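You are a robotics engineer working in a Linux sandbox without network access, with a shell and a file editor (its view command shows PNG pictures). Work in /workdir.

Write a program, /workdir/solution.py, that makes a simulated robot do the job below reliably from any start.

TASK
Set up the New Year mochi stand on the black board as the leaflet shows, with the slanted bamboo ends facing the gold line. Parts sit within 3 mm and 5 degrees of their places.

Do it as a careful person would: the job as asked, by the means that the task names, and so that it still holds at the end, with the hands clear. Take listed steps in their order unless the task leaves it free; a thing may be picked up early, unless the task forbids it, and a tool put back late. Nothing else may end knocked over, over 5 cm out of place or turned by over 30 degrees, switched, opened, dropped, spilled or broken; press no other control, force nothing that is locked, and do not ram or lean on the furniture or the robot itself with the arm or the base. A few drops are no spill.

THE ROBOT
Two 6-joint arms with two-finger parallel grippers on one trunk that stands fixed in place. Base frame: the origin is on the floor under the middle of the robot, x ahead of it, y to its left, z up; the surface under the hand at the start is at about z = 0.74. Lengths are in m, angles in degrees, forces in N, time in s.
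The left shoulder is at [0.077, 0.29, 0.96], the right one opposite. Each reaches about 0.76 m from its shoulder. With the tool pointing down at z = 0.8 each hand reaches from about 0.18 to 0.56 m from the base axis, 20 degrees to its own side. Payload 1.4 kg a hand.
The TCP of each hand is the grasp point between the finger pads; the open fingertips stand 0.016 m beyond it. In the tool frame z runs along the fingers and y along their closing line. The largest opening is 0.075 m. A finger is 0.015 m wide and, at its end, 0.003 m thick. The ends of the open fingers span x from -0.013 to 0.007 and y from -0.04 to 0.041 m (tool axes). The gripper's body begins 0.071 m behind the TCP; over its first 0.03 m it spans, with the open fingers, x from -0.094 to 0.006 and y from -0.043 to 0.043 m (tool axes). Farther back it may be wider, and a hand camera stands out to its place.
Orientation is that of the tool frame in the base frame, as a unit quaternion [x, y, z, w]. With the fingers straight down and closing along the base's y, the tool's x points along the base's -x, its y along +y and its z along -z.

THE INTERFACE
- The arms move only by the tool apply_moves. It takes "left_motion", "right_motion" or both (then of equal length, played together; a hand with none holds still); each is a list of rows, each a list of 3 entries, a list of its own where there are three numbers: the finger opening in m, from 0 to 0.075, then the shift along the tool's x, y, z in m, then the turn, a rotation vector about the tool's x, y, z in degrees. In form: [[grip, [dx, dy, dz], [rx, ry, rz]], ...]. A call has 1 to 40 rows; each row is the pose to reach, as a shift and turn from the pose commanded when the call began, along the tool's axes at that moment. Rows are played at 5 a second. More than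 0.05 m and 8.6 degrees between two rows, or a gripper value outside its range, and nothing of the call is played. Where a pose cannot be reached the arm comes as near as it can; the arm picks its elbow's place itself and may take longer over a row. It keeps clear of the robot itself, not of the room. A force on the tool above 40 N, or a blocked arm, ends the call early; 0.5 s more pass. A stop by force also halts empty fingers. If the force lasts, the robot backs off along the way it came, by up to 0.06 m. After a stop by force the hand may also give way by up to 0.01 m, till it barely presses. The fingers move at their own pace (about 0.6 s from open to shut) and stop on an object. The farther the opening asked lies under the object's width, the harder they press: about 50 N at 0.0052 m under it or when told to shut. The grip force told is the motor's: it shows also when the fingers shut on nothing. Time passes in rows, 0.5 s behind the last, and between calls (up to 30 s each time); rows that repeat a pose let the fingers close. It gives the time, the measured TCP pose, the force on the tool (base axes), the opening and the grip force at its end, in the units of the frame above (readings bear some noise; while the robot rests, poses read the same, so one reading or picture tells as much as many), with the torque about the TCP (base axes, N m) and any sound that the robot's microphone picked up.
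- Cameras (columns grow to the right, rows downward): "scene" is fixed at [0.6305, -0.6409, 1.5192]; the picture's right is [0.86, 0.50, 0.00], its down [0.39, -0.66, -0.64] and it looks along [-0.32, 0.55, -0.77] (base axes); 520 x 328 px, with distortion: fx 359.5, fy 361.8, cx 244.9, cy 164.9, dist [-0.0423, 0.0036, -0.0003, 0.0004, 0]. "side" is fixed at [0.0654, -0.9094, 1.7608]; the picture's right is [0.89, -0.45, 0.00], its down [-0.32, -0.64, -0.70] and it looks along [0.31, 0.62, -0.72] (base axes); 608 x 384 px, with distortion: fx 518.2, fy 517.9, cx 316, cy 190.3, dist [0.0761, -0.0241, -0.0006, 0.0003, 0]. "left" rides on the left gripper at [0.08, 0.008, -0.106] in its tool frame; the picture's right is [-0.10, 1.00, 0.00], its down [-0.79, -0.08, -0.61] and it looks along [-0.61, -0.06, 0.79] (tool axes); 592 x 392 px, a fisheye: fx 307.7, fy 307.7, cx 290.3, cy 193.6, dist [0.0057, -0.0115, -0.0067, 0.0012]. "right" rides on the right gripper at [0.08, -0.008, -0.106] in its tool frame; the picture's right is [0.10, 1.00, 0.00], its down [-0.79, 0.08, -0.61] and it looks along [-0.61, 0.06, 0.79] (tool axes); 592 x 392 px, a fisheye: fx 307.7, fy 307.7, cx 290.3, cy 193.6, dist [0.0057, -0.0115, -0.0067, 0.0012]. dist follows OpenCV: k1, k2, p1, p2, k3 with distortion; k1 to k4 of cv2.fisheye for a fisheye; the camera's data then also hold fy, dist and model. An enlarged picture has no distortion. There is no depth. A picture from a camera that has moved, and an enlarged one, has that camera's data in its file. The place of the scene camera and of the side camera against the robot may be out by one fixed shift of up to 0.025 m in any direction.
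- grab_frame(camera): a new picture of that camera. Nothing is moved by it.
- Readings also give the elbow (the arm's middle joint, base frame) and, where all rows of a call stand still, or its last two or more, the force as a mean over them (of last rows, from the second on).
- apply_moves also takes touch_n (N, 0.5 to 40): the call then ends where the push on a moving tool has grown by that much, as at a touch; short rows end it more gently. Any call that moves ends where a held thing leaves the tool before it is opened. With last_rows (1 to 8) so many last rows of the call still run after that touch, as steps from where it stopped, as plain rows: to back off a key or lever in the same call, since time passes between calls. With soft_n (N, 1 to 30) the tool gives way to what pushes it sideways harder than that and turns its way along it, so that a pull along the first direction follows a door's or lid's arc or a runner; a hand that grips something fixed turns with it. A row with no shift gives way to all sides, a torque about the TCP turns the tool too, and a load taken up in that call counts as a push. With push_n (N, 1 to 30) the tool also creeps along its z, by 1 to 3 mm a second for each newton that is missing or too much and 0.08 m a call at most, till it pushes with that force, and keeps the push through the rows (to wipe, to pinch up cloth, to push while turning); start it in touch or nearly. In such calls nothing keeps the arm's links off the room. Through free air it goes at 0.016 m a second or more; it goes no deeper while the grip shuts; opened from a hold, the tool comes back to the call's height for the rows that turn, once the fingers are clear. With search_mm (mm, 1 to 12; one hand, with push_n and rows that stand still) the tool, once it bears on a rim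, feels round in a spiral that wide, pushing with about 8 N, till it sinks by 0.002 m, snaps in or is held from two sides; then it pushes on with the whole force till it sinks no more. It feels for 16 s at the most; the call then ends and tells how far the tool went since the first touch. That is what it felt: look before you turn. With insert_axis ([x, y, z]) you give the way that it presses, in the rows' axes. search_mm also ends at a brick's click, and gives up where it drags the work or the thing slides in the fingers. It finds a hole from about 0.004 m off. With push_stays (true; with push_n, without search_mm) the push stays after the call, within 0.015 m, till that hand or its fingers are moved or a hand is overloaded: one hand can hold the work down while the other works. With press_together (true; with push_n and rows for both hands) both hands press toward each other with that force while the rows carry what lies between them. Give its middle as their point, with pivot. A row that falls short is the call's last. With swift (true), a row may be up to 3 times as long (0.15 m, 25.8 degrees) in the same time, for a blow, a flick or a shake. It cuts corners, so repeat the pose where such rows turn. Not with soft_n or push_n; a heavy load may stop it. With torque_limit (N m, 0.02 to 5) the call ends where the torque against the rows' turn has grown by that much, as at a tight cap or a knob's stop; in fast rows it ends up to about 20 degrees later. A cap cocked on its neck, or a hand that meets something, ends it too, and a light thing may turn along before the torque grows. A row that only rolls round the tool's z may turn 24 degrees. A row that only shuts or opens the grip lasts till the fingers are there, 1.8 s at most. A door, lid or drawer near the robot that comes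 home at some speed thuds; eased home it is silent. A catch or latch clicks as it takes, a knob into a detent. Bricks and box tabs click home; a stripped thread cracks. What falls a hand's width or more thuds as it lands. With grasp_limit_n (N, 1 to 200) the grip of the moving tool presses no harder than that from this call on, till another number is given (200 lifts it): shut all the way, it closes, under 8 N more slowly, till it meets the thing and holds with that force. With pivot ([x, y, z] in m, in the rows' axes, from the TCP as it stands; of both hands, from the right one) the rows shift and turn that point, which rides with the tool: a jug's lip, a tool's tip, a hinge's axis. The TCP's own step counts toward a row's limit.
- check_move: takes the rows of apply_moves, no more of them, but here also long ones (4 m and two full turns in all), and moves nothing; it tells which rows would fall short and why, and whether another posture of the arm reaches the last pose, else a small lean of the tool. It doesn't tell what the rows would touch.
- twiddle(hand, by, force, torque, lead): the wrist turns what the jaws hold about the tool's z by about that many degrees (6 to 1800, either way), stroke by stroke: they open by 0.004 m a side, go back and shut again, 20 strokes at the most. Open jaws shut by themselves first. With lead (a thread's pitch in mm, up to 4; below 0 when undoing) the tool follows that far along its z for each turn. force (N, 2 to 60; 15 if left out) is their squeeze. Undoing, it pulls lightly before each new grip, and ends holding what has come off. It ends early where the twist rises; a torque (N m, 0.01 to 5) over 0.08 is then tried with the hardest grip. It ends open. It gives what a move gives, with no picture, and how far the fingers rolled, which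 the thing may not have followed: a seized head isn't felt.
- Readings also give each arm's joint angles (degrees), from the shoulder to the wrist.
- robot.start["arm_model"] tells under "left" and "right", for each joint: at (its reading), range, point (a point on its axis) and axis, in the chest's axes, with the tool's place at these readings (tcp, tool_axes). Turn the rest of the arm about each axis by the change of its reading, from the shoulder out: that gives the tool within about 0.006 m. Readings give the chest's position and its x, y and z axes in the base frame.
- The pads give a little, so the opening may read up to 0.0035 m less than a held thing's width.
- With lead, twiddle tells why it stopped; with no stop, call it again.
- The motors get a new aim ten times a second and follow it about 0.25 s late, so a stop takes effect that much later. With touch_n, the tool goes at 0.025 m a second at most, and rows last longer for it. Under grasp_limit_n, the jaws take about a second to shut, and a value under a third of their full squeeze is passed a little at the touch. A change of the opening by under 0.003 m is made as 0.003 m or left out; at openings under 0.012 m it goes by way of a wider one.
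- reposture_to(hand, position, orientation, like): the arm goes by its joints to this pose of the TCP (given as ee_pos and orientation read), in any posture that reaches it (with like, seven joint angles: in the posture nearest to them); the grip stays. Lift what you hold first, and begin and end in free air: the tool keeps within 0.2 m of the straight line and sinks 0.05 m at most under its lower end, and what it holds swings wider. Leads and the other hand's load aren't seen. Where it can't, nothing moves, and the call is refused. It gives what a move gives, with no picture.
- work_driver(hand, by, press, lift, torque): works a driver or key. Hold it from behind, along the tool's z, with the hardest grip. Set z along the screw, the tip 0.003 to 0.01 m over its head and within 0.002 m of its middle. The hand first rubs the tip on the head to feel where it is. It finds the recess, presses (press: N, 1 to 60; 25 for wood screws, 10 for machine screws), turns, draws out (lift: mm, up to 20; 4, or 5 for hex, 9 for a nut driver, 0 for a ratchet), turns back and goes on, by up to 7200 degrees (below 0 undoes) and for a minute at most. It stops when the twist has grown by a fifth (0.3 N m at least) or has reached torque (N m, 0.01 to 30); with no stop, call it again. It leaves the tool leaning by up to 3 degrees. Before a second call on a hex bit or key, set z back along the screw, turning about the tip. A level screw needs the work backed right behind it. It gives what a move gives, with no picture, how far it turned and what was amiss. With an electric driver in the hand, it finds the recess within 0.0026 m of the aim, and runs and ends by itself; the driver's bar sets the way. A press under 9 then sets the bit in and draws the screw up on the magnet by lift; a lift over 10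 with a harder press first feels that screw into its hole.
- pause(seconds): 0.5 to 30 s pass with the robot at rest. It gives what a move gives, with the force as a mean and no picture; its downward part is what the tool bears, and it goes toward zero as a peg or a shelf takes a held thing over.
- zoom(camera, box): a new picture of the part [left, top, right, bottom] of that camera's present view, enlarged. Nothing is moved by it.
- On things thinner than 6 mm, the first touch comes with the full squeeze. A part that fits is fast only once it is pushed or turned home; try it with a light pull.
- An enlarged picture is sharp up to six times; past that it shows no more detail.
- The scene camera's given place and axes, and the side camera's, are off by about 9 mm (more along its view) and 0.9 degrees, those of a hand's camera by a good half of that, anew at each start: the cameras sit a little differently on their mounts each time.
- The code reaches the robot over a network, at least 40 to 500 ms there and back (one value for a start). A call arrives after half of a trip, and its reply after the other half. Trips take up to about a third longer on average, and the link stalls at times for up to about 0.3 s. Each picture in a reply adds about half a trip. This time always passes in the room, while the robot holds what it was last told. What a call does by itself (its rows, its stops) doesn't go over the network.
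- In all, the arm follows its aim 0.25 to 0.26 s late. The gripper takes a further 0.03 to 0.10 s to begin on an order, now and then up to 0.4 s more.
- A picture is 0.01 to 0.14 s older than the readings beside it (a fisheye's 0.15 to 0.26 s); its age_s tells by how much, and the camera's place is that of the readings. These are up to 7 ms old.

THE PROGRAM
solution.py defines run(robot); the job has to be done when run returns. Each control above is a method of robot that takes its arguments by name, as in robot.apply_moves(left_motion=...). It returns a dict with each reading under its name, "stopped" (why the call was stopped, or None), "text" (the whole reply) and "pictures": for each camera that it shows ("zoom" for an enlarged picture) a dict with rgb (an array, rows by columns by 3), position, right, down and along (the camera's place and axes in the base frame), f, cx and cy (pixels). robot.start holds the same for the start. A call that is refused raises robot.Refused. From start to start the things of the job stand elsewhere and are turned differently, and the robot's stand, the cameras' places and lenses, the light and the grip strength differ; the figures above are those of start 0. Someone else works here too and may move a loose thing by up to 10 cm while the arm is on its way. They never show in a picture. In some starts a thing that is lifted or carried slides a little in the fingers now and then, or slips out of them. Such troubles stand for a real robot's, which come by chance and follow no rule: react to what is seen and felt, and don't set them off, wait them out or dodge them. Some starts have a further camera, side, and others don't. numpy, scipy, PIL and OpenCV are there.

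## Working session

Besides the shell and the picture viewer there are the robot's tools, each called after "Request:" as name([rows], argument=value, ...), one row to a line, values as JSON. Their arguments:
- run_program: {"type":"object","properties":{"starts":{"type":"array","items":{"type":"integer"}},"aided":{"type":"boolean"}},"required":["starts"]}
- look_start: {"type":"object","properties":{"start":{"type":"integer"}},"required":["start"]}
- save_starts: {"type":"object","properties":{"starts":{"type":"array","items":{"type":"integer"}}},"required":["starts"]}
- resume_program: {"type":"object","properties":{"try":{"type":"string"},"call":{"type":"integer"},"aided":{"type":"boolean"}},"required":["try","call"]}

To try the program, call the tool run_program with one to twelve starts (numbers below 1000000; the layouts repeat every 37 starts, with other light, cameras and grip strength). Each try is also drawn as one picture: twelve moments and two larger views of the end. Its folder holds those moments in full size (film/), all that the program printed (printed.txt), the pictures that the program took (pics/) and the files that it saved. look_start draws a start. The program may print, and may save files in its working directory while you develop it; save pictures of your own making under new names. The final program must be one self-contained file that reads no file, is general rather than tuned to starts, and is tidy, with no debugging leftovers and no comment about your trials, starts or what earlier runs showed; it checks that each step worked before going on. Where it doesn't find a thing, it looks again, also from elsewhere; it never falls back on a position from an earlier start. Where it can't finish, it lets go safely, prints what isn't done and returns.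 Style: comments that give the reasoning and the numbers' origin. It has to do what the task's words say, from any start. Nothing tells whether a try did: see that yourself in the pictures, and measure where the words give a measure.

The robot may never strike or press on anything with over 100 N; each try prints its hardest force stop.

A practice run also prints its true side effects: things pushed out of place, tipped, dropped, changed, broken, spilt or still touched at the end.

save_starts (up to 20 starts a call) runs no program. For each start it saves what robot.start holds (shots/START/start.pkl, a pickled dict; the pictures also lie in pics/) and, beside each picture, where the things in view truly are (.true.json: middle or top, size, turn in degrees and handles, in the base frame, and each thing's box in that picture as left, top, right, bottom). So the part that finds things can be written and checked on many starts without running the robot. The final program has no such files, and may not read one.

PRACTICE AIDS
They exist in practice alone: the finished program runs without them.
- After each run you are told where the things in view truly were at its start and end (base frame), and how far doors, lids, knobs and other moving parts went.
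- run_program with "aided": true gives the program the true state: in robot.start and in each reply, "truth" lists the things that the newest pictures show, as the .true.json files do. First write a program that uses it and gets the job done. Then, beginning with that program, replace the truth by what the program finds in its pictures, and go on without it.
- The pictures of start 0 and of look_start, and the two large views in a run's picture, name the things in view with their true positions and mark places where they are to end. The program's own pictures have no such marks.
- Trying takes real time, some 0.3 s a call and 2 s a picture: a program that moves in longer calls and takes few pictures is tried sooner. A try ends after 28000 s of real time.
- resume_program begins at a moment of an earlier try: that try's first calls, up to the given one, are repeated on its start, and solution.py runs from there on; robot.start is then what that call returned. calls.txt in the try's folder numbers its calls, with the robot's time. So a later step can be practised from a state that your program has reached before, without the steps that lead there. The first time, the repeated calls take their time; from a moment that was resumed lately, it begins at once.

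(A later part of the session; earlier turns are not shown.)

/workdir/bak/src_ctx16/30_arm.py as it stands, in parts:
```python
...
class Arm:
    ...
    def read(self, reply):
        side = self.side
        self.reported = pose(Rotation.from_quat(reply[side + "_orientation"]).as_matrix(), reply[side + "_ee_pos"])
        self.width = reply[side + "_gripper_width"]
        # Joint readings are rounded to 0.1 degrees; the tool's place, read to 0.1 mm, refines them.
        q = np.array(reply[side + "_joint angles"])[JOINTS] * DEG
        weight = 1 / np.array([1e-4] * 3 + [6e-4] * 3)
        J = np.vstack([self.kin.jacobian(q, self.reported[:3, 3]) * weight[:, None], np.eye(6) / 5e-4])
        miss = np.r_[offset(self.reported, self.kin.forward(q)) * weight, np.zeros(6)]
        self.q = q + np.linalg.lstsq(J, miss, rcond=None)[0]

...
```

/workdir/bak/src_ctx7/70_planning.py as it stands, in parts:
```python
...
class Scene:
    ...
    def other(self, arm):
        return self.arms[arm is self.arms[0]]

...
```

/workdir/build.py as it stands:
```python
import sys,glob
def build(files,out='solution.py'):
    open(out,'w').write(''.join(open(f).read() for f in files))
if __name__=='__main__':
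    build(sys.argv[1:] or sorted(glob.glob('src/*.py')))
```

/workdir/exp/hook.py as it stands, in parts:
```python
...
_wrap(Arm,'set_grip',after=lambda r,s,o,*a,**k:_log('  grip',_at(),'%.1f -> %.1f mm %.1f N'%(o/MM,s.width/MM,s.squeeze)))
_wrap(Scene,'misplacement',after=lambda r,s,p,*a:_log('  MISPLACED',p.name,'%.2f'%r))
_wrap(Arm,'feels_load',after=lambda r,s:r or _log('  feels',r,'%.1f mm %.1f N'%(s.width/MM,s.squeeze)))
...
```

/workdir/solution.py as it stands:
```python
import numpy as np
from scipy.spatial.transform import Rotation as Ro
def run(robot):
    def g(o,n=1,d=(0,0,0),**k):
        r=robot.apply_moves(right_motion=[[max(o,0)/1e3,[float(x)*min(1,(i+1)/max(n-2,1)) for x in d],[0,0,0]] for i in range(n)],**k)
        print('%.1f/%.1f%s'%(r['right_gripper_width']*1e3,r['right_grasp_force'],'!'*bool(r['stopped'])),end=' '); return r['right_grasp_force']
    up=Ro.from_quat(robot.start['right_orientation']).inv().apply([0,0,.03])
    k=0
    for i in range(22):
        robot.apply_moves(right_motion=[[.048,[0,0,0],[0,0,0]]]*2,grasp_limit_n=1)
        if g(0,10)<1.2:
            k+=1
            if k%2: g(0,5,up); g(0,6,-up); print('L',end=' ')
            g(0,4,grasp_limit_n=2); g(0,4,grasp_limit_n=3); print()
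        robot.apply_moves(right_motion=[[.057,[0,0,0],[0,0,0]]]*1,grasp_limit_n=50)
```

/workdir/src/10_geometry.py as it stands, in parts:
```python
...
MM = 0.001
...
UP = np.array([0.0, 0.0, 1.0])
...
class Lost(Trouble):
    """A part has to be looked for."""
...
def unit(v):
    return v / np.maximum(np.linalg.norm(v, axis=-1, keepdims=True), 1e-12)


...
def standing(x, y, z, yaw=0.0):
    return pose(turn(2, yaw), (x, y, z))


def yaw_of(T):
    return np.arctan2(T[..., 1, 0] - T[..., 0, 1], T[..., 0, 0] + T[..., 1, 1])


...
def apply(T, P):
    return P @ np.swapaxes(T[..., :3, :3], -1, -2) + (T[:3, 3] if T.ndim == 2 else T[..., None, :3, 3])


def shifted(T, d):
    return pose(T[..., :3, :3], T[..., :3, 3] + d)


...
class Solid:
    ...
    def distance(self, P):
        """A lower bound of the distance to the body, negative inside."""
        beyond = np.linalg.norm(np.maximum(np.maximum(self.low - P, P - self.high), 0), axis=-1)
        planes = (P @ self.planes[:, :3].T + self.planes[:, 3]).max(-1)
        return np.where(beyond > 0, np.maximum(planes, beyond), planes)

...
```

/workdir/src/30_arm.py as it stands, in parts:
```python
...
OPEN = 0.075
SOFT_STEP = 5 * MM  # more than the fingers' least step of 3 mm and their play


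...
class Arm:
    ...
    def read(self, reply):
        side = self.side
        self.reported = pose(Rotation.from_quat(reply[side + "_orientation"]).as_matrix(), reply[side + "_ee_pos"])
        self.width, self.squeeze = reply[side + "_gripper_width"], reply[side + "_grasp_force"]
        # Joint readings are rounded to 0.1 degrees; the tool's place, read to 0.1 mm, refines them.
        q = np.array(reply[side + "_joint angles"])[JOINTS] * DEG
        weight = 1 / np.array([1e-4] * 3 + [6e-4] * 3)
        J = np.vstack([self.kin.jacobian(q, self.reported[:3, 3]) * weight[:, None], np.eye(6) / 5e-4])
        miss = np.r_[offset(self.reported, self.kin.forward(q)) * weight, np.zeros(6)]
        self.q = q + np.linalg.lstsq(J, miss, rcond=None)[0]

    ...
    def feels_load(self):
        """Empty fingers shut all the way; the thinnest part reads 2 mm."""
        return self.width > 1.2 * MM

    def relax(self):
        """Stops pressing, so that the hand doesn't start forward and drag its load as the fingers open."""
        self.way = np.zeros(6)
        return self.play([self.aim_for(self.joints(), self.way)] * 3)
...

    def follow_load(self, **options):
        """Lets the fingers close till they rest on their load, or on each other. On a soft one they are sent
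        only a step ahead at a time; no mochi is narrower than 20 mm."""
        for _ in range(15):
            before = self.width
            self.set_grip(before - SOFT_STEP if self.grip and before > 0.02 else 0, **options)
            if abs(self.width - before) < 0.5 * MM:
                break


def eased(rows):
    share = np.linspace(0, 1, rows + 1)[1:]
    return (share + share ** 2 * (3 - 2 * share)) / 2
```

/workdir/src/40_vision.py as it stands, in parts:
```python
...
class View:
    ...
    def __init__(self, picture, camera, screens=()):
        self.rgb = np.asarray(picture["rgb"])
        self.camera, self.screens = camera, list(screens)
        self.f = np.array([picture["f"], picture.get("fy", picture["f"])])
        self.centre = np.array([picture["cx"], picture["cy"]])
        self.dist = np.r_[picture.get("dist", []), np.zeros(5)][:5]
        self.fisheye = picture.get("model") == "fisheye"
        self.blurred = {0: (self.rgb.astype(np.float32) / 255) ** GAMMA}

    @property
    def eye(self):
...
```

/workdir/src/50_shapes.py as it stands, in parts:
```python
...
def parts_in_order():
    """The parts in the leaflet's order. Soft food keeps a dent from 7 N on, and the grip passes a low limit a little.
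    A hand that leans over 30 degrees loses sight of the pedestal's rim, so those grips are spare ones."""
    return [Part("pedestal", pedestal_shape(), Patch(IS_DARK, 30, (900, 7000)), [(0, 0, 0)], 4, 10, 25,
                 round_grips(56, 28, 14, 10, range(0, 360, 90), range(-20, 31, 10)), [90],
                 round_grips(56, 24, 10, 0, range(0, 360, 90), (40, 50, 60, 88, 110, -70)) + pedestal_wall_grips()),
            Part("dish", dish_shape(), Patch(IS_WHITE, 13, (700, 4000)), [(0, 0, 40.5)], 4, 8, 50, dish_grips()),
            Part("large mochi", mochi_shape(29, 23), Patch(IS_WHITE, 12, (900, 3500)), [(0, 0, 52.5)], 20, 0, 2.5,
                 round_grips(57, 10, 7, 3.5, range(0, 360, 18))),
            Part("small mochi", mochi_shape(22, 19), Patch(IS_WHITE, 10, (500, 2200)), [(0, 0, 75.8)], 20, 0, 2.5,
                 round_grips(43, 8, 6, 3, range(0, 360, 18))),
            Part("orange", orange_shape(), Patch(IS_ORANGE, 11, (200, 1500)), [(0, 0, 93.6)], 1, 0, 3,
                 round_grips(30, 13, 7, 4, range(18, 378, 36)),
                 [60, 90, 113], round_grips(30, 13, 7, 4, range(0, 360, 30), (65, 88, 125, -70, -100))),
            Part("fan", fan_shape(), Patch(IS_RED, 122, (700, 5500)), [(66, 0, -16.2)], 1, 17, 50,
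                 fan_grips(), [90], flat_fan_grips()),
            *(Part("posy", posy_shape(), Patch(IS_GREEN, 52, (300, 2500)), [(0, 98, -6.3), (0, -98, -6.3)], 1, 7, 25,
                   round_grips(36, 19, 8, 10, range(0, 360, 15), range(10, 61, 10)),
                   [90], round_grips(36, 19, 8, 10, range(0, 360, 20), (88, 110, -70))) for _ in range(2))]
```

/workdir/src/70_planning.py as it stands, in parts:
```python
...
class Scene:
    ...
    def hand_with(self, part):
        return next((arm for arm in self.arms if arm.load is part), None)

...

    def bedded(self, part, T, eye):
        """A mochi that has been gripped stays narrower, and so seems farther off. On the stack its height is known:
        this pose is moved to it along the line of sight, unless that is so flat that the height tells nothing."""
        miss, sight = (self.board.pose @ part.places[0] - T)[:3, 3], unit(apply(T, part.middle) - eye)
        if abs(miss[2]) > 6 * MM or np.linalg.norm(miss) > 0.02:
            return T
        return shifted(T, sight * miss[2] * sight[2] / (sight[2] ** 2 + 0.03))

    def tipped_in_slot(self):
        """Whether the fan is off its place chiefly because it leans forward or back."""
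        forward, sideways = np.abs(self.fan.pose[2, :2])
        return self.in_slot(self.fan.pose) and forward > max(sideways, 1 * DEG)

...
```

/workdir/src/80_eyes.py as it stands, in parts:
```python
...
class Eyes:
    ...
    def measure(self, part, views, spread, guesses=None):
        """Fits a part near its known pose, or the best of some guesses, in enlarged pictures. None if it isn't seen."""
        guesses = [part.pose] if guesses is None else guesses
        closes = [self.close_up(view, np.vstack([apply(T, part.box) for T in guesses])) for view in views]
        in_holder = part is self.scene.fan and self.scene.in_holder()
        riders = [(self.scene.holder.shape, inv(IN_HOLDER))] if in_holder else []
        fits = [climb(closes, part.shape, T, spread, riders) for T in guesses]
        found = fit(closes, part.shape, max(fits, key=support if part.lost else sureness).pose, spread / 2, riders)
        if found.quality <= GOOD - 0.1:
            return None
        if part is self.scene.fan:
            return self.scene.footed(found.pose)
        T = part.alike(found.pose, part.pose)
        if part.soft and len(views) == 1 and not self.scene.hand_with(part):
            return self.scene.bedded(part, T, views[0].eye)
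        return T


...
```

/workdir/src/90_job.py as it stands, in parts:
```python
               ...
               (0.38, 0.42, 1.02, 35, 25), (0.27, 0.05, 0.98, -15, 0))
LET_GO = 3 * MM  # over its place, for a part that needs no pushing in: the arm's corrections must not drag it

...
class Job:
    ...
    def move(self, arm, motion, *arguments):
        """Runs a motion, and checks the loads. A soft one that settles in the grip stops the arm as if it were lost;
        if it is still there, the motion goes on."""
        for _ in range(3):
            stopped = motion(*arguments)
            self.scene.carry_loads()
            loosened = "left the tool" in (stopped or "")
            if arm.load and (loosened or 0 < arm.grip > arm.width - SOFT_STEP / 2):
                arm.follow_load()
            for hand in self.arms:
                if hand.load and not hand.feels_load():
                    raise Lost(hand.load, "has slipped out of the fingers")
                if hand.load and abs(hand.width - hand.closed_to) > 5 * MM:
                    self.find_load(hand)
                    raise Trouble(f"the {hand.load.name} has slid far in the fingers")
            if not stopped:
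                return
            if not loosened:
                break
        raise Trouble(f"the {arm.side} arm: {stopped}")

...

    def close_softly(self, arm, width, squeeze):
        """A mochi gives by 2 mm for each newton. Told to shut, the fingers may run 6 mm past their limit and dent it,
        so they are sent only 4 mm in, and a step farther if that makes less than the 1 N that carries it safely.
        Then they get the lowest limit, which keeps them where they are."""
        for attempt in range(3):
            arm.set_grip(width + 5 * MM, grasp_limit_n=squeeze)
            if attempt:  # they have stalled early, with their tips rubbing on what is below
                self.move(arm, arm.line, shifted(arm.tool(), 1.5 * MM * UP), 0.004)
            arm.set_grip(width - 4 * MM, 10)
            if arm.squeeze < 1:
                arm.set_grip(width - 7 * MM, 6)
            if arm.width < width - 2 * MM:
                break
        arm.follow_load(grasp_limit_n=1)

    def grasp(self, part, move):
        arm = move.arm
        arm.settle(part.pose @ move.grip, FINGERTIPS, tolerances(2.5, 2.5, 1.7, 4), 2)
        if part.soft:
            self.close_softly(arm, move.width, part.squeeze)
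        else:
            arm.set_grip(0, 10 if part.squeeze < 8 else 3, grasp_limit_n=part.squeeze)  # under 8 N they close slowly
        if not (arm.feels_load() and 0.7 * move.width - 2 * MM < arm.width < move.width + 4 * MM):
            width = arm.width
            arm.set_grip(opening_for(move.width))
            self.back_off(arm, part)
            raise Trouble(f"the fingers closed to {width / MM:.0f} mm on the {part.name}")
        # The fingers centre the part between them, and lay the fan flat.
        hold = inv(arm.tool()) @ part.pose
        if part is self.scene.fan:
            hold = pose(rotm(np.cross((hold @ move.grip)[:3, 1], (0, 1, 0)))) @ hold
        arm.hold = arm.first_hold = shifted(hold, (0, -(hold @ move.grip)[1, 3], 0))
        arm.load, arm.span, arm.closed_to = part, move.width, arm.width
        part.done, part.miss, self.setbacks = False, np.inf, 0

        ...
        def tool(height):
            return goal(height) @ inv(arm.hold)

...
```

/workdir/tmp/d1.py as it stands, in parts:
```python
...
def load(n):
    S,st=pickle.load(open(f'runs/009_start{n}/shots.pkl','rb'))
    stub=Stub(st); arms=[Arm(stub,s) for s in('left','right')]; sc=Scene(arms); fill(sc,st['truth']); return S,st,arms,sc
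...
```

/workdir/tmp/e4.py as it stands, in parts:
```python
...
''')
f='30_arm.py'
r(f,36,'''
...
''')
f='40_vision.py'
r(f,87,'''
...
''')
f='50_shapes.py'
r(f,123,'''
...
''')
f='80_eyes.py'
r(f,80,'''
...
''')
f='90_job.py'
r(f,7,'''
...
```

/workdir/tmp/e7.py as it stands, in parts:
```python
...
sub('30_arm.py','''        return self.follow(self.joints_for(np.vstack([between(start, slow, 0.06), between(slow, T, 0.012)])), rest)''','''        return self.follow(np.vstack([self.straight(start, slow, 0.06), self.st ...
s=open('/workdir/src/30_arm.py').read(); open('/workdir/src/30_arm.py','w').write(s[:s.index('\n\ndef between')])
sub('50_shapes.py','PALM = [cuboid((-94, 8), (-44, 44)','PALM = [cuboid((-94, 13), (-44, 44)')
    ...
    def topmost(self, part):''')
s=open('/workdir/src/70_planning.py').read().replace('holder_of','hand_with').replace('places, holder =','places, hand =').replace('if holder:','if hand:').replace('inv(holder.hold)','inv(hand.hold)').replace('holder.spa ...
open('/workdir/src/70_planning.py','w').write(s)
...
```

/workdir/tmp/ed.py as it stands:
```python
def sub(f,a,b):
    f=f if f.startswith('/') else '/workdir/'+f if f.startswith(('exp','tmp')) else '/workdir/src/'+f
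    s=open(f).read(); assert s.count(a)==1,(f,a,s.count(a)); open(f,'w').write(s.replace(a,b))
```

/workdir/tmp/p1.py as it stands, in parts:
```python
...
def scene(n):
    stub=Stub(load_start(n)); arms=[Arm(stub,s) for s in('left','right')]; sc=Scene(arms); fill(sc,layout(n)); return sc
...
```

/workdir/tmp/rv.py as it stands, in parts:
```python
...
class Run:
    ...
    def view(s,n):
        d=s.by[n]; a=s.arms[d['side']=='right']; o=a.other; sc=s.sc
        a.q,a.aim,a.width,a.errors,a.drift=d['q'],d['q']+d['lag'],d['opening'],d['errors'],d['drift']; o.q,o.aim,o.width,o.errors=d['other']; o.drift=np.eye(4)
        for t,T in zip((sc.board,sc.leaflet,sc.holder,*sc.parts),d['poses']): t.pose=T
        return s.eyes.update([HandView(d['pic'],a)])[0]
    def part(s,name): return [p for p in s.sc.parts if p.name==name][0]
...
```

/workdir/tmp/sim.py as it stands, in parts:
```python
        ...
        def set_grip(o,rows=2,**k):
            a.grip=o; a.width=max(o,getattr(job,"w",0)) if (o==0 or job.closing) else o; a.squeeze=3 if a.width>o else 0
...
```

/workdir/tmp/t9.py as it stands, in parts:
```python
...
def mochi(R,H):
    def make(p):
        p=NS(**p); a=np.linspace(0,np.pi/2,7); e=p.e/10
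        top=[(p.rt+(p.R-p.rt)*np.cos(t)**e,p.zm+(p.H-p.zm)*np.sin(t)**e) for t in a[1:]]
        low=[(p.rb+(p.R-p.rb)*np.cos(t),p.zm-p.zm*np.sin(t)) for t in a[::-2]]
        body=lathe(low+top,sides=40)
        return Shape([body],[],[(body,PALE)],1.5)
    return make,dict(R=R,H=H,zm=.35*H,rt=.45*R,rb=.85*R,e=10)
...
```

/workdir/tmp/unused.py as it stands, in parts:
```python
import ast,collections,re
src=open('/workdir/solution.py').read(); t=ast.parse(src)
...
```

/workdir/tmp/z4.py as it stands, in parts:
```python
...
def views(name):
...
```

```bash
cd /workdir && export PYTHONPATH=$PYTHONPATH:/workdir/tmp && python3 - <<'E'
from ed import sub
s=open('src/90_job.py').read()
a=s.index('    def close_softly'); b=s.index('    def grasp(')
s=s[:a]+'''    def close_softly(self, arm, width, squeeze):
        """Fingers that are sent to a set width, or shut under a limit of 2 N, now and then pass 7 N for a moment.
        Shut from close by under the lowest limit, they end with 1 to 4 N and sink a millimetre or more into a mochi."""
        for attempt in range(3):
            arm.set_grip(width + 5 * MM, grasp_limit_n=squeeze)
            if attempt:  # they have stalled early, with their tips rubbing on what is below
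                self.move(arm, arm.line, shifted(arm.tool(), 1.5 * MM * UP), 0.004)
            arm.set_grip(0, 10)
            if arm.width < width - 0.7 * MM:
                break

'''+s[b:]
open('src/90_job.py','w').write(s)
sub('90_job.py','''            if arm.load and (loosened or 0 < arm.grip > arm.width - SOFT_STEP / 2):
                arm.follow_load()
            for hand in self.arms:
                if hand.load and not hand.feels_load():
                    raise Lost(hand.load, "has slipped out of the fingers")
                if hand.load and abs(hand.width - hand.closed_to) > 5 * MM:
''','''            for hand in (hand for hand in self.arms if hand.load):
                if loosened or hand.has_slid():
                    hand.follow_load()
                if not hand.feels_load():
                    raise Lost(hand.load, "has slipped out of the fingers")
                if hand.has_slid():
''')
sub('90_job.py','LET_GO = 3 * MM  # over','LET_GO = 2.5 * MM  # over')
sub('30_arm.py','SOFT_STEP = 5 * MM  # more than the fingers\' least step of 3 mm and their play\n','')
sub('30_arm.py','self.width, self.squeeze = reply[side + "_gripper_width"], reply[side + "_grasp_force"]','self.width = reply[side + "_gripper_width"]')
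s=open('src/30_arm.py').read()
a=s.index('    def follow_load'); b=s.index('\n\ndef eased')
s=s[:a]+'''    def follow_load(self):
        """Waits till the fingers, which are slow under a low limit, rest on their load or on each other."""
        for _ in range(15):
            before = self.width
            self.set_grip(0)
            if abs(self.width - before) < 0.5 * MM:
                break
'''+s[b:]
open('src/30_arm.py','w').write(s)
sub('30_arm.py','''        return self.width > 1.2 * MM
''','''        return self.width > 1.2 * MM

    def has_slid(self):
        return abs(self.width - self.closed_to) > 5 * MM
''')
sub('50_shapes.py','[(0, 0, 52.5)], 20, 0, 2.5,','[(0, 0, 52.5)], 20, 0, 1,')
sub('50_shapes.py','[(0, 0, 75.8)], 20, 0, 2.5,','[(0, 0, 75.8)], 20, 0, 1,')
sub('40_vision.py','''        self.centre = np.array([picture["cx"], picture["cy"]])
        self.dist = np.r_[picture.get("dist", []), np.zeros(5)][:5]
        self.fisheye = picture.get("model") == "fisheye"
''','''        self.dist = np.r_[picture.get("dist", []), np.zeros(5)][:5]
        self.fisheye = picture.get("model") == "fisheye"
        # Set against its enlargements, a fisheye's picture has its centre half a pixel short of the one given.
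        self.centre = np.array([picture["cx"], picture["cy"]]) - 0.5 * self.fisheye
''')
s=open('src/70_planning.py').read()
a=s.index('    def bedded'); b=s.index('    def tipped_in_slot')
s=s[:a]+'''    def bedded(self, part, T, eyes):
        """A round outline tells little of a mochi's lean and, to one eye, of its distance. On the stack it is upright
        and its height is known: it is moved to that along the line of sight, unless this is too flat to tell."""
        middle = apply(T, part.middle)
        miss, sight = apply(self.board.pose @ part.places[0], part.middle) - middle, unit(middle - eyes[0])
        if abs(miss[2]) > 6 * MM or np.linalg.norm(miss) > 0.02:
            return T
        if len(eyes) == 1:
            middle = middle + sight * miss[2] * sight[2] / (sight[2] ** 2 + 0.03)
        return standing(*(middle - part.middle), yaw_of(T))

'''+s[b:]
open('src/70_planning.py','w').write(s)
sub('80_eyes.py','''        if part.soft and len(views) == 1 and not self.scene.hand_with(part):
            return self.scene.bedded(part, T, views[0].eye)''','''        if part.soft and not self.scene.hand_with(part):
            return self.scene.bedded(part, T, [view.eye for view in views])''')
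E
sed -n 28,50p src/90_job.py; grep -n "def standing" -A4 src/10_geometry.py; grep -n "def squashed" -A14 src/50_shapes.py; cat exp/stack.py; python3 build.py src/*.py exp/hook.py && awk 'length>120' src/*.py; (python3 tmp/sim.py 0 4 & python3 tmp/sim.py 7 8; wait) 2>&1 | cut -c1-400
```

```text
        self.setbacks = 0  # since a part was last taken up

    # Getting about

    def move(self, arm, motion, *arguments):
        """Runs a motion, and checks the loads. A soft one that settles in the grip stops the arm as if it were lost;
        if it is still there, the motion goes on."""
        for _ in range(3):
            stopped = motion(*arguments)
            self.scene.carry_loads()
            loosened = "left the tool" in (stopped or "")
            for hand in (hand for hand in self.arms if hand.load):
                if loosened or hand.has_slid():
                    hand.follow_load()
                if not hand.feels_load():
                    raise Lost(hand.load, "has slipped out of the fingers")
                if hand.has_slid():
                    self.find_load(hand)
                    raise Trouble(f"the {hand.load.name} has slid far in the fingers")
            if not stopped:
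                return
            if not loosened:
                break
82:def standing(x, y, z, yaw=0.0):
83-    return pose(turn(2, yaw), (x, y, z))
84-
85-
86-def yaw_of(T):
65:def squashed(shape, direction, ratio):
66-    """A mochi in the grip: it narrows along the closing line and keeps its other sizes."""
67-    body = Solid(shape.corners @ (np.eye(3) - (1 - ratio) * np.outer(direction, direction)))
68-    return Shape([body], outlines=[(body, PALE)], step=1.5)
69-
70-
71-def orange_shape():
72-    body = lathe([(9.7, 0), (15.4, 9.9), (15.55, 15.75), (12.6, 22.65), (8.4, 24.5)], sides=40)
73-    leaf = Solid(MM * np.array([(s * half, -along, z) for along, half in ((0, 0), (5, 4.05), (11.1, 3.6), (15.1, 0))
74-                                for s in (1, -1) for z in (25.8, 26.4)]))
75-    return Shape([body, leaf], outlines=[(body, WARM), (leaf, GREEN)], step=1)
76-
77-
78-def posy_shape():
79-    pot = lathe([(18, 0), (18, 29.4), (17.3, 30.1)], sides=32)
_adv=Job.advance
def _advance(self):
    if self.scene.board.pose is not None and self.scene.due() is self.scene.fan: return True
    return _adv(self)
Job.advance=_advance
0 0 17s/243s pedl 0.3 | disr 0.1 | larr 0.7 | W80/15/302 | smar 0.5 | W130/16/303 | orar 0.8 | W25/16/299 | fanr 0.3 | W100/31/315 | posl 1.3 | posr 0.5 OK
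7 0 23s/263s pedl 0.2 | disl 0.1 | larr 0.7 | W107/15/298 | smar 0.5 | W118/16/299 | orar 1.3 | W138/16/379 | fanr 0.3 | W120/21/310 | pos*l 1.8 | posl 0.5 | posr 1.4 OK
8 0 17s/250s pedr 0.2 | disl 0.2 | larr 0.7 | W106/15/301 | smar 0.5 | W118/16/299 | orar 0.5 | W135/16/299 | fanr 0.4 | W10/21/310 | posl 0.5 | posr 0.6 OK
4 0 24s/294s pedr 0.2 | disl 0.2 | larr 0.7 | W106/16/295 | smar 0.5 | W116/16/298 | orar 0.7 | W145/16/299 | fanl 1.3 | W107/32/245 | pos*l 1.7 | posl 0.5 | pos*r 1.7 | posr 0.5 OK
```

```bash
cd /workdir && export PYTHONPATH=$PYTHONPATH:/workdir/tmp && python3 - <<'E'
from ed import sub
sub('30_arm.py','''        return abs(self.width - self.closed_to) > 5 * MM
''','''        """Whether the fingers are on another piece of the load by now; a mochi may also just yield by 7 mm."""
        return abs(self.width - self.closed_to) > (9 if self.load.soft else 5) * MM
''')
E
python3 build.py src/*.py exp/hook.py && python3 tmp/sim.py 1 | cut -c1-300
```

```text
1 0 8s/274s pedl 0.2 | disl 0.1 | larr 0.8 | W103/15/301 | smar 0.6 | W104/16/302 | oral 0.9 | W38/16/300 | fanHr 3.0 | W70/21/310 | fanl 0.4 | W98/31/315 | posl 0.5 | posr 0.6 OK
```

Request:
run_program(starts=[226,230,229,234,235,237], aided=true)

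```text
start 226: the program ran to its end; ended at 683 s after 343 calls; force stops 0; side effects: none; picture: runs/057_start226/film.png
truly, at the start (base frame, m): wooden pedestal middle [0.339, 0.121, 0.764], turned 131.0 degrees; offering dish middle [0.563, 0.184, 0.753], turned 42.0 degrees; large round mochi middle [0.378, -0.321, 0.751], turned -11.0 degrees; small round mochi middle [0.317, -0.033, 0.749], turned -17.0 degrees; little orange middle [0.487, -0.447, 0.752], turned -113.0 degrees; paper fan middle [0.486, -0.358, 0.827], turned -55.0 degrees; bamboo posy middle [0.436, 0.199, 0.791], turned 154.0 degrees; bamboo posy middle [0.36, -0.456, 0.791], turned -20.0 degrees; thumb nut middle [0.352, 0.535, 0.749], turned 90.0 degrees; wooden pusher middle [0.442, 0.515, 0.768], turned 90.0 degrees; thumb nut middle [0.352, 0.615, 0.749], turned 90.0 degrees; wooden pusher middle [0.442, 0.6, 0.768], turned 90.0 degrees; lacquer board middle [0.458, -0.095, 0.756], turned -90.0 degrees; stone holder middle [0.487, -0.357, 0.757], turned -55.0 degrees; wooden pusher middle [0.522, 0.565, 0.768], turned 90.0 degrees; mochi stand leaflet middle [0.717, -0.127, 0.873], turned -95.0 degrees
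truly, at the end (base frame, m): wooden pedestal middle [0.452, -0.095, 0.786], turned 90.0 degrees; offering dish middle [0.451, -0.094, 0.815], turned 0.0 degrees; large round mochi middle [0.45, -0.095, 0.825], turned 76.0 degrees; small round mochi middle [0.451, -0.095, 0.846], turned -95.0 degrees; little orange middle [0.451, -0.095, 0.868], turned -90.0 degrees; paper fan middle [0.518, -0.095, 0.825], turned -92.0 degrees; bamboo posy middle [0.452, 0.003, 0.806], turned -90.0 degrees; bamboo posy middle [0.451, -0.194, 0.806], turned -90.0 degrees; thumb nut middle [0.352, 0.535, 0.749], turned 90.0 degrees; thumb nut middle [0.352, 0.615, 0.749], turned 90.0 degrees; wooden pusher middle [0.442, 0.515, 0.768], turned 90.0 degrees; teacup lid middle [0.32, -0.74, 0.755], turned 90.0 degrees; wooden pusher middle [0.442, 0.6, 0.768], turned 90.0 degrees; stone holder middle [0.487, -0.357, 0.757], turned -55.0 degrees; wooden pusher middle [0.522, 0.565, 0.768], turned 90.0 degrees; blue teacup middle [0.29, -0.85, 0.773], turned 90.0 degrees
The mochi stand is set up.

start 230: the program ran to its end; ended at 571 s after 324 calls; force stops 0; side effects: none; picture: runs/057_start230/film.png
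truly, at the start (base frame, m): wooden pedestal middle [0.319, 0.114, 0.764], turned -100.0 degrees; offering dish middle [0.408, 0.253, 0.753], turned -31.0 degrees; large round mochi middle [0.575, -0.459, 0.751], turned 112.0 degrees; small round mochi middle [0.353, -0.506, 0.749], turned -24.0 degrees; little orange middle [0.419, -0.272, 0.752], turned -72.0 degrees; paper fan middle [0.491, -0.342, 0.827], turned -108.0 degrees; bamboo posy middle [0.567, 0.289, 0.791], turned 54.0 degrees; bamboo posy middle [0.334, -0.288, 0.791], turned 126.0 degrees; lacquer board middle [0.458, -0.095, 0.756], turned -90.0 degrees; stone holder middle [0.493, -0.342, 0.757], turned -108.0 degrees; mochi stand leaflet middle [0.722, -0.059, 0.873], turned -92.0 degrees
truly, at the end (base frame, m): wooden pedestal middle [0.452, -0.095, 0.786], turned -180.0 degrees; offering dish middle [0.451, -0.094, 0.815], turned 0.0 degrees; large round mochi middle [0.451, -0.095, 0.825], turned 111.0 degrees; small round mochi middle [0.452, -0.095, 0.846], turned 120.0 degrees; little orange middle [0.452, -0.095, 0.868], turned -89.0 degrees; paper fan middle [0.519, -0.095, 0.825], turned -90.0 degrees; bamboo posy middle [0.452, 0.002, 0.806], turned -89.0 degrees; bamboo posy middle [0.452, -0.194, 0.806], turned -92.0 degrees; thumb nut middle [0.352, 0.535, 0.749], turned 90.0 degrees; thumb nut middle [0.352, 0.615, 0.749], turned 90.0 degrees; wooden pusher middle [0.442, 0.515, 0.768], turned 90.0 degrees; wooden pusher middle [0.442, 0.6, 0.768], turned 90.0 degrees; teacup lid middle [0.32, -0.74, 0.755], turned 90.0 degrees; wooden pusher middle [0.522, 0.565, 0.768], turned 90.0 degrees; stone holder middle [0.493, -0.342, 0.757], turned -108.0 degrees; blue teacup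 middle [0.29, -0.85, 0.773], turned 90.0 degrees
The mochi stand is set up.

start 229: the program ran to its end; ended at 701 s after 381 calls; force stops 0; side effects: none; picture: runs/057_start229/film.png
truly, at the start (base frame, m): wooden pedestal middle [0.448, 0.345, 0.764], turned -73.0 degrees; offering dish middle [0.338, 0.34, 0.753], turned -81.0 degrees; large round mochi middle [0.412, -0.438, 0.751], turned 53.0 degrees; small round mochi middle [0.325, -0.284, 0.749], turned -18.0 degrees; little orange middle [0.338, -0.167, 0.752], turned 81.0 degrees; paper fan middle [0.547, -0.241, 0.827], turned -110.0 degrees; bamboo posy middle [0.316, 0.003, 0.791], turned 118.0 degrees; bamboo posy middle [0.342, -0.071, 0.791], turned -13.0 degrees; lacquer board middle [0.458, -0.045, 0.756], turned -90.0 degrees; stone holder middle [0.548, -0.241, 0.757], turned -110.0 degrees; mochi stand leaflet middle [0.673, 0.043, 0.873], turned -82.0 degrees
truly, at the end (base frame, m): wooden pedestal middle [0.452, -0.045, 0.786], turned -180.0 degrees; offering dish middle [0.451, -0.045, 0.815], turned -180.0 degrees; large round mochi middle [0.451, -0.045, 0.825], turned 6.0 degrees; small round mochi middle [0.45, -0.045, 0.846], turned 140.0 degrees; little orange middle [0.452, -0.046, 0.868], turned -90.0 degrees; paper fan middle [0.518, -0.045, 0.825], turned -90.0 degrees; bamboo posy middle [0.451, -0.143, 0.806], turned -90.0 degrees; bamboo posy middle [0.451, 0.053, 0.806], turned -89.0 degrees; thumb nut middle [0.352, 0.585, 0.749], turned 90.0 degrees; teacup lid middle [0.32, -0.69, 0.755], turned 90.0 degrees; thumb nut middle [0.352, 0.665, 0.749], turned 90.0 degrees; wooden pusher middle [0.442, 0.565, 0.768], turned 90.0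 degrees; wooden pusher middle [0.442, 0.65, 0.768], turned 90.0 degrees; blue teacup middle [0.29, -0.8, 0.773], turned 90.0 degrees; wooden pusher middle [0.522, 0.615, 0.768], turned 90.0 degrees; wooden saucer middle [0.42, -0.78, 0.748], turned 90.0 degrees
The mochi stand is set up.

start 234: the program ran to its end; ended at 658 s after 365 calls; force stops 0; side effects: none; picture: runs/057_start234/film.png
truly, at the start (base frame, m): wooden pedestal middle [0.359, 0.047, 0.764], turned 40.0 degrees; offering dish middle [0.554, 0.356, 0.753], turned -167.0 degrees; large round mochi middle [0.463, -0.175, 0.751], turned -19.0 degrees; small round mochi middle [0.312, -0.164, 0.749], turned 180.0 degrees; little orange middle [0.325, -0.056, 0.752], turned 128.0 degrees; paper fan middle [0.584, -0.202, 0.827], turned -83.0 degrees; bamboo posy middle [0.434, 0.392, 0.791], turned -144.0 degrees; bamboo posy middle [0.458, -0.29, 0.791], turned -165.0 degrees; teacup lid middle [0.37, -0.59, 0.755], turned 90.0 degrees; blue teacup middle [0.34, -0.7, 0.773], turned 90.0 degrees; lacquer board middle [0.508, 0.055, 0.756], turned -90.0 degrees; wooden saucer middle [0.47, -0.68, 0.748], turned 90.0 degrees; stone holder middle [0.586, -0.202, 0.757], turned -83.0 degrees
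truly, at the end (base frame, m): wooden pedestal middle [0.502, 0.055, 0.786], turned 90.0 degrees; offering dish middle [0.502, 0.056, 0.815], turned 90.0 degrees; large round mochi middle [0.503, 0.054, 0.825], turned 17.0 degrees; small round mochi middle [0.501, 0.055, 0.846], turned -91.0 degrees; little orange middle [0.501, 0.055, 0.868], turned -89.0 degrees; paper fan middle [0.57, 0.055, 0.825], turned -90.0 degrees; bamboo posy middle [0.503, 0.153, 0.806], turned -91.0 degrees; bamboo posy middle [0.502, -0.044, 0.806], turned -91.0 degrees; teacup lid middle [0.37, -0.59, 0.755], turned 90.0 degrees; blue teacup middle [0.34, -0.7, 0.773], turned 90.0 degrees; thumb nut middle [0.402, 0.685, 0.749], turned 90.0 degrees; wooden pusher middle [0.492, 0.665, 0.768], turned 90.0 degrees; thumb nut middle [0.402, 0.765, 0.749], turned 90.0 degrees; wooden saucer middle [0.47, -0.68, 0.748], turned 90.0 degrees; wooden pusher middle [0.492, 0.75, 0.768], turned 90.0 degrees
The mochi stand is set up.

start 235: the program ran to its end; ended at 656 s after 362 calls; force stops 0; side effects: none; picture: runs/057_start235/film.png
truly, at the start (base frame, m): wooden pedestal middle [0.316, 0.277, 0.764], turned 127.0 degrees; offering dish middle [0.45, 0.198, 0.753], turned 125.0 degrees; large round mochi middle [0.301, -0.304, 0.751], turned 75.0 degrees; small round mochi middle [0.32, -0.409, 0.749], turned -70.0 degrees; little orange middle [0.333, -0.037, 0.752], turned 16.0 degrees; paper fan middle [0.603, -0.324, 0.827], turned -57.0 degrees; bamboo posy middle [0.3, 0.15, 0.791], turned 113.0 degrees; bamboo posy middle [0.52, -0.295, 0.791], turned 55.0 degrees; lacquer board middle [0.458, -0.045, 0.756], turned -90.0 degrees; teacup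 lid middle [0.32, -0.69, 0.755], turned 90.0 degrees; blue teacup middle [0.29, -0.8, 0.773], turned 90.0 degrees; mochi stand leaflet middle [0.663, 0.006, 0.873], turned -92.0 degrees; wooden saucer middle [0.42, -0.78, 0.748], turned 90.0 degrees; stone holder middle [0.604, -0.323, 0.757], turned -57.0 degrees
truly, at the end (base frame, m): wooden pedestal middle [0.452, -0.045, 0.786], turned 180.0 degrees; offering dish middle [0.451, -0.045, 0.815], turned 90.0 degrees; large round mochi middle [0.451, -0.043, 0.825], turned 1.0 degrees; small round mochi middle [0.451, -0.044, 0.846], turned 57.0 degrees; little orange middle [0.452, -0.043, 0.868], turned -89.0 degrees; paper fan middle [0.518, -0.045, 0.825], turned -89.0 degrees; bamboo posy middle [0.452, 0.054, 0.806], turned -89.0 degrees; bamboo posy middle [0.452, -0.144, 0.806], turned -90.0 degrees; thumb nut middle [0.352, 0.585, 0.749], turned 90.0 degrees; thumb nut middle [0.352, 0.665, 0.749], turned 90.0 degrees; teacup lid middle [0.32, -0.69, 0.755], turned 90.0 degrees; wooden pusher middle [0.442, 0.565, 0.768], turned 90.0 degrees; wooden pusher middle [0.442, 0.65, 0.768], turned 90.0 degrees; blue teacup middle [0.29, -0.8, 0.773], turned 90.0 degrees; wooden pusher middle [0.522, 0.615, 0.768], turned 90.0 degrees; wooden saucer middle [0.42, -0.78, 0.748], turned 90.0 degrees
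The mochi stand is set up.

start 237: the program ran to its end; ended at 694 s after 374 calls; force stops 0; side effects: none; picture: runs/057_start237/film.png
truly, at the start (base frame, m): wooden pedestal middle [0.426, 0.079, 0.764], turned -175.0 degrees; offering dish middle [0.603, 0.242, 0.753], turned 93.0 degrees; large round mochi middle [0.396, -0.083, 0.751], turned 135.0 degrees; small round mochi middle [0.417, -0.234, 0.749], turned 96.0 degrees; little orange middle [0.399, -0.164, 0.752], turned -119.0 degrees; paper fan middle [0.613, -0.335, 0.827], turned -122.0 degrees; bamboo posy middle [0.502, 0.085, 0.791], turned -70.0 degrees; bamboo posy middle [0.528, -0.43, 0.791], turned 63.0 degrees; lacquer board middle [0.558, -0.095, 0.756], turned -90.0 degrees; stone holder middle [0.614, -0.335, 0.757], turned -122.0 degrees
truly, at the end (base frame, m): wooden pedestal middle [0.552, -0.094, 0.786], turned 180.0 degrees; offering dish middle [0.551, -0.095, 0.815], turned 90.0 degrees; large round mochi middle [0.552, -0.095, 0.825], turned 69.0 degrees; small round mochi middle [0.552, -0.095, 0.846], turned 152.0 degrees; little orange middle [0.551, -0.094, 0.868], turned -90.0 degrees; paper fan middle [0.618, -0.095, 0.825], turned -90.0 degrees; bamboo posy middle [0.552, 0.004, 0.806], turned -89.0 degrees; bamboo posy middle [0.552, -0.194, 0.806], turned -90.0 degrees; thumb nut middle [0.452, 0.535, 0.749], turned 90.0 degrees; thumb nut middle [0.452, 0.615, 0.749], turned 90.0 degrees; teacup lid middle [0.42, -0.74, 0.755], turned 90.0 degrees; wooden pusher middle [0.542, 0.515, 0.768], turned 90.0 degrees; wooden pusher middle [0.542, 0.6, 0.768], turned 90.0 degrees; blue teacup middle [0.39, -0.85, 0.773], turned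 90.0 degrees
The mochi stand is set up.
```

```bash
cd /workdir && export PYTHONPATH=$PYTHONPATH:/workdir/tmp && rm -rf bak/src_ctx18 && cp -r src bak/src_ctx18 && for d in runs/057_*; do echo "== $d"; grep -E "TROUBLE|!! |Traceback|MISPLACED|NOTE|INSPECT" $d/log.txt | cut -c1-110 | sed 's/  MISPLACED //' | tr '\n' '|'; echo; grep -E "grip.* 0.0 -> (3[4-9]|4[0-9]|5[0-4])\.. mm [0-9]\.. N" $d/log.txt | awk '{printf "%s/%s ",$6,$8}'; echo; done
```

```text
== runs/057_start226
pedestal 0.09|dish 0.43|large mochi 0.63|small mochi 0.53|orange 0.32|fan 1.37|NOTE steady|fan 0.06|posy 0.23|posy 0.50|INSPECT @320 t643|pedestal 0.07|pedestal 0.07|dish 0.11|dish 0.11|large mochi 0.38|large mochi 0.38|small mochi 0.51|small mochi 0.51|orange 0.61|orange 0.61|fan 0.06|fan 0.06|posy 0.56|posy 0.56|posy 0.71|posy 0.71|
51.7/1.5 39.1/1.8 
== runs/057_start229
pedestal 0.07|dish 0.24|TROUBLE @74 t146 the large mochi isn't where it was|   !! stopped 87 stopped in row 4 (right hand): the held thing left the tool; the commanded pose is now the me|TROUBLE @90 t174 the large mochi has slipped out of the fingers|   !! stopped 111 stopped in row 5 (right hand): the held thing left the tool; the commanded pose is now the m|TROUBLE @115 t224 the large mochi has slipped out of the fingers|large mochi 0.24|small mochi 0.93|small mochi 0.99|small mochi 0.59|orange 0.65|fan 0.29|   !! stopped 299 stopped in row 6 (right hand): the held thing left the tool; the commanded pose is now the m|TROUBLE @302 t554 the posy has slid far in the fingers|posy 0.19|posy 0.18|INSPECT @358 t666|pedestal 0.17|pedestal 0.17|dish 0.20|dish 0.20|large mochi 0.19|large mochi 0.19|small mochi 0.38|small mochi 0.38|orange 0.77|orange 0.77|fan 0.18|fan 0.18|posy 0.14|posy 0.14|posy 0.52|posy 0.52|
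53.0/1.5 54.0/0.6 41.0/1.0 39.5/2.0 39.0/2.3 
== runs/057_start230
pedestal 0.10|dish 0.33|large mochi 0.39|   !! stopped 107 stopped in row 7 (right hand): the held thing left the tool; the commanded pose is now the m|TROUBLE @109 t205 the small mochi has slipped out of the fingers|small mochi 0.98|small mochi 1.29|small mochi 0.37|orange 0.25|fan 0.33|posy 0.56|posy 0.11|INSPECT @301 t536|pedestal 0.07|pedestal 0.07|dish 0.18|dish 0.18|large mochi 0.29|large mochi 0.29|small mochi 0.49|small mochi 0.49|orange 0.51|orange 0.51|fan 0.43|fan 0.43|posy 0.61|posy 0.61|posy 0.35|posy 0.35|
48.6/3.0 41.0/0.8 37.6/2.2 40.7/0.9 41.0/1.5 
== runs/057_start234
pedestal 0.13|dish 0.60|large mochi 0.82|large mochi 0.92|large mochi 0.62|small mochi 0.54|orange 0.51|TROUBLE @234 t436 the way leads out of the arm's reach|fan 1.36|NOTE steady|fan 0.59|posy 0.62|posy 0.32|INSPECT @342 t623|pedestal 0.21|pedestal 0.21|dish 0.38|dish 0.38|large mochi 0.89|large mochi 0.89|small mochi 0.37|small mochi 0.37|orange 0.26|orange 0.26|fan 0.69|fan 0.69|posy 0.41|posy 0.41|posy 0.60|posy 0.60|
53.4/1.5 53.4/1.1 53.7/1.2 39.8/1.2 
== runs/057_start235
pedestal 0.12|dish 0.23|large mochi 0.70|large mochi 0.58|small mochi 0.37|orange 0.20|fan 0.43|posy 0.42|posy 0.58|INSPECT @339 t618|pedestal 0.09|pedestal 0.09|dish 0.26|dish 0.26|large mochi 0.28|large mochi 0.28|small mochi 0.57|small mochi 0.57|orange 0.56|orange 0.56|fan 0.15|fan 0.15|posy 0.48|posy 0.48|posy 0.75|posy 0.75|
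50.4/2.0 51.6/1.3 37.9/3.2 
== runs/057_start237
pedestal 0.11|dish 0.38|   !! stopped 92 stopped in row 5 (right hand): the held thing left the tool; the commanded pose is now the me|TROUBLE @95 t182 the large mochi has slipped out of the fingers|large mochi 0.38|small mochi 0.94|small mochi 1.02|small mochi 0.35|orange 0.57|fan 0.05|posy 0.50|posy 0.46|INSPECT @351 t660|pedestal 0.15|pedestal 0.15|dish 0.21|dish 0.21|large mochi 0.47|large mochi 0.47|small mochi 0.14|small mochi 0.14|orange 0.43|orange 0.43|fan 0.09|fan 0.09|posy 0.47|posy 0.47|posy 0.23|posy 0.23|
49.8/2.7 49.0/2.3 39.5/2.0 37.8/2.4 40.3/0.9 
```

```bash
cd /workdir && python3 build.py && python3 tmp/unused.py; awk 'length>120' solution.py; wc -l solution.py; sed -n 1,60p solution.py; grep -n -i -E "trial|start [0-9]|run [0-9]|debug|TODO|open\(|pickle|truth" solution.py
```

```text
unused def run
2249 solution.py
"""Sets up the New Year mochi stand on the black board.

The order is the leaflet's: the pedestal over the red block, the dish on it, the large mochi, the small mochi, the
orange, the fan in its slot, and a bamboo posy in each gold ring with the cut ends toward the gold line.

The arms' readings are off by millimetres and degrees, more than the job allows, so all is measured in the hand
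cameras, by fitting the edges of known shapes to the pictures. The board is the reference: views of it calibrate both
arms, and a held part is measured against it just before it is lowered. Each part is measured again once it is let go,
and is put anew if it is off. A part that has been moved, or has slipped out of the fingers, is looked for.

Lengths are in m and angles in radians, unless a line says otherwise. A pose is a 4 x 4 matrix in the base frame.
"""
import collections
import contextlib
import itertools

import cv2
import numpy as np
from scipy.spatial import ConvexHull
from scipy.spatial.transform import Rotation

MM = 0.001
DEG = np.pi / 180
TABLE_Z = 0.74
UP = np.array([0.0, 0.0, 1.0])
FAR = 0.04  # distances beyond this don't matter


class Trouble(Exception):
    """A step did not work; the text says what was seen or felt."""


class NoGrip(Trouble):
    """Every grip is out of reach, or something is in its way."""


class Lost(Trouble):
    """A part has to be looked for."""

    def __init__(self, part, how):
        super().__init__(f"the {part.name} {how}")
        self.part = part


# ---------------------------------------------------------------- poses and solids

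def unit(v):
    return v / np.maximum(np.linalg.norm(v, axis=-1, keepdims=True), 1e-12)


def wrap(angle, period=2 * np.pi):
    return (angle + period / 2) % period - period / 2


def rotm(v):
    return Rotation.from_rotvec(v).as_matrix()


def rotv(R):
    return Rotation.from_matrix(R).as_rotvec()
```

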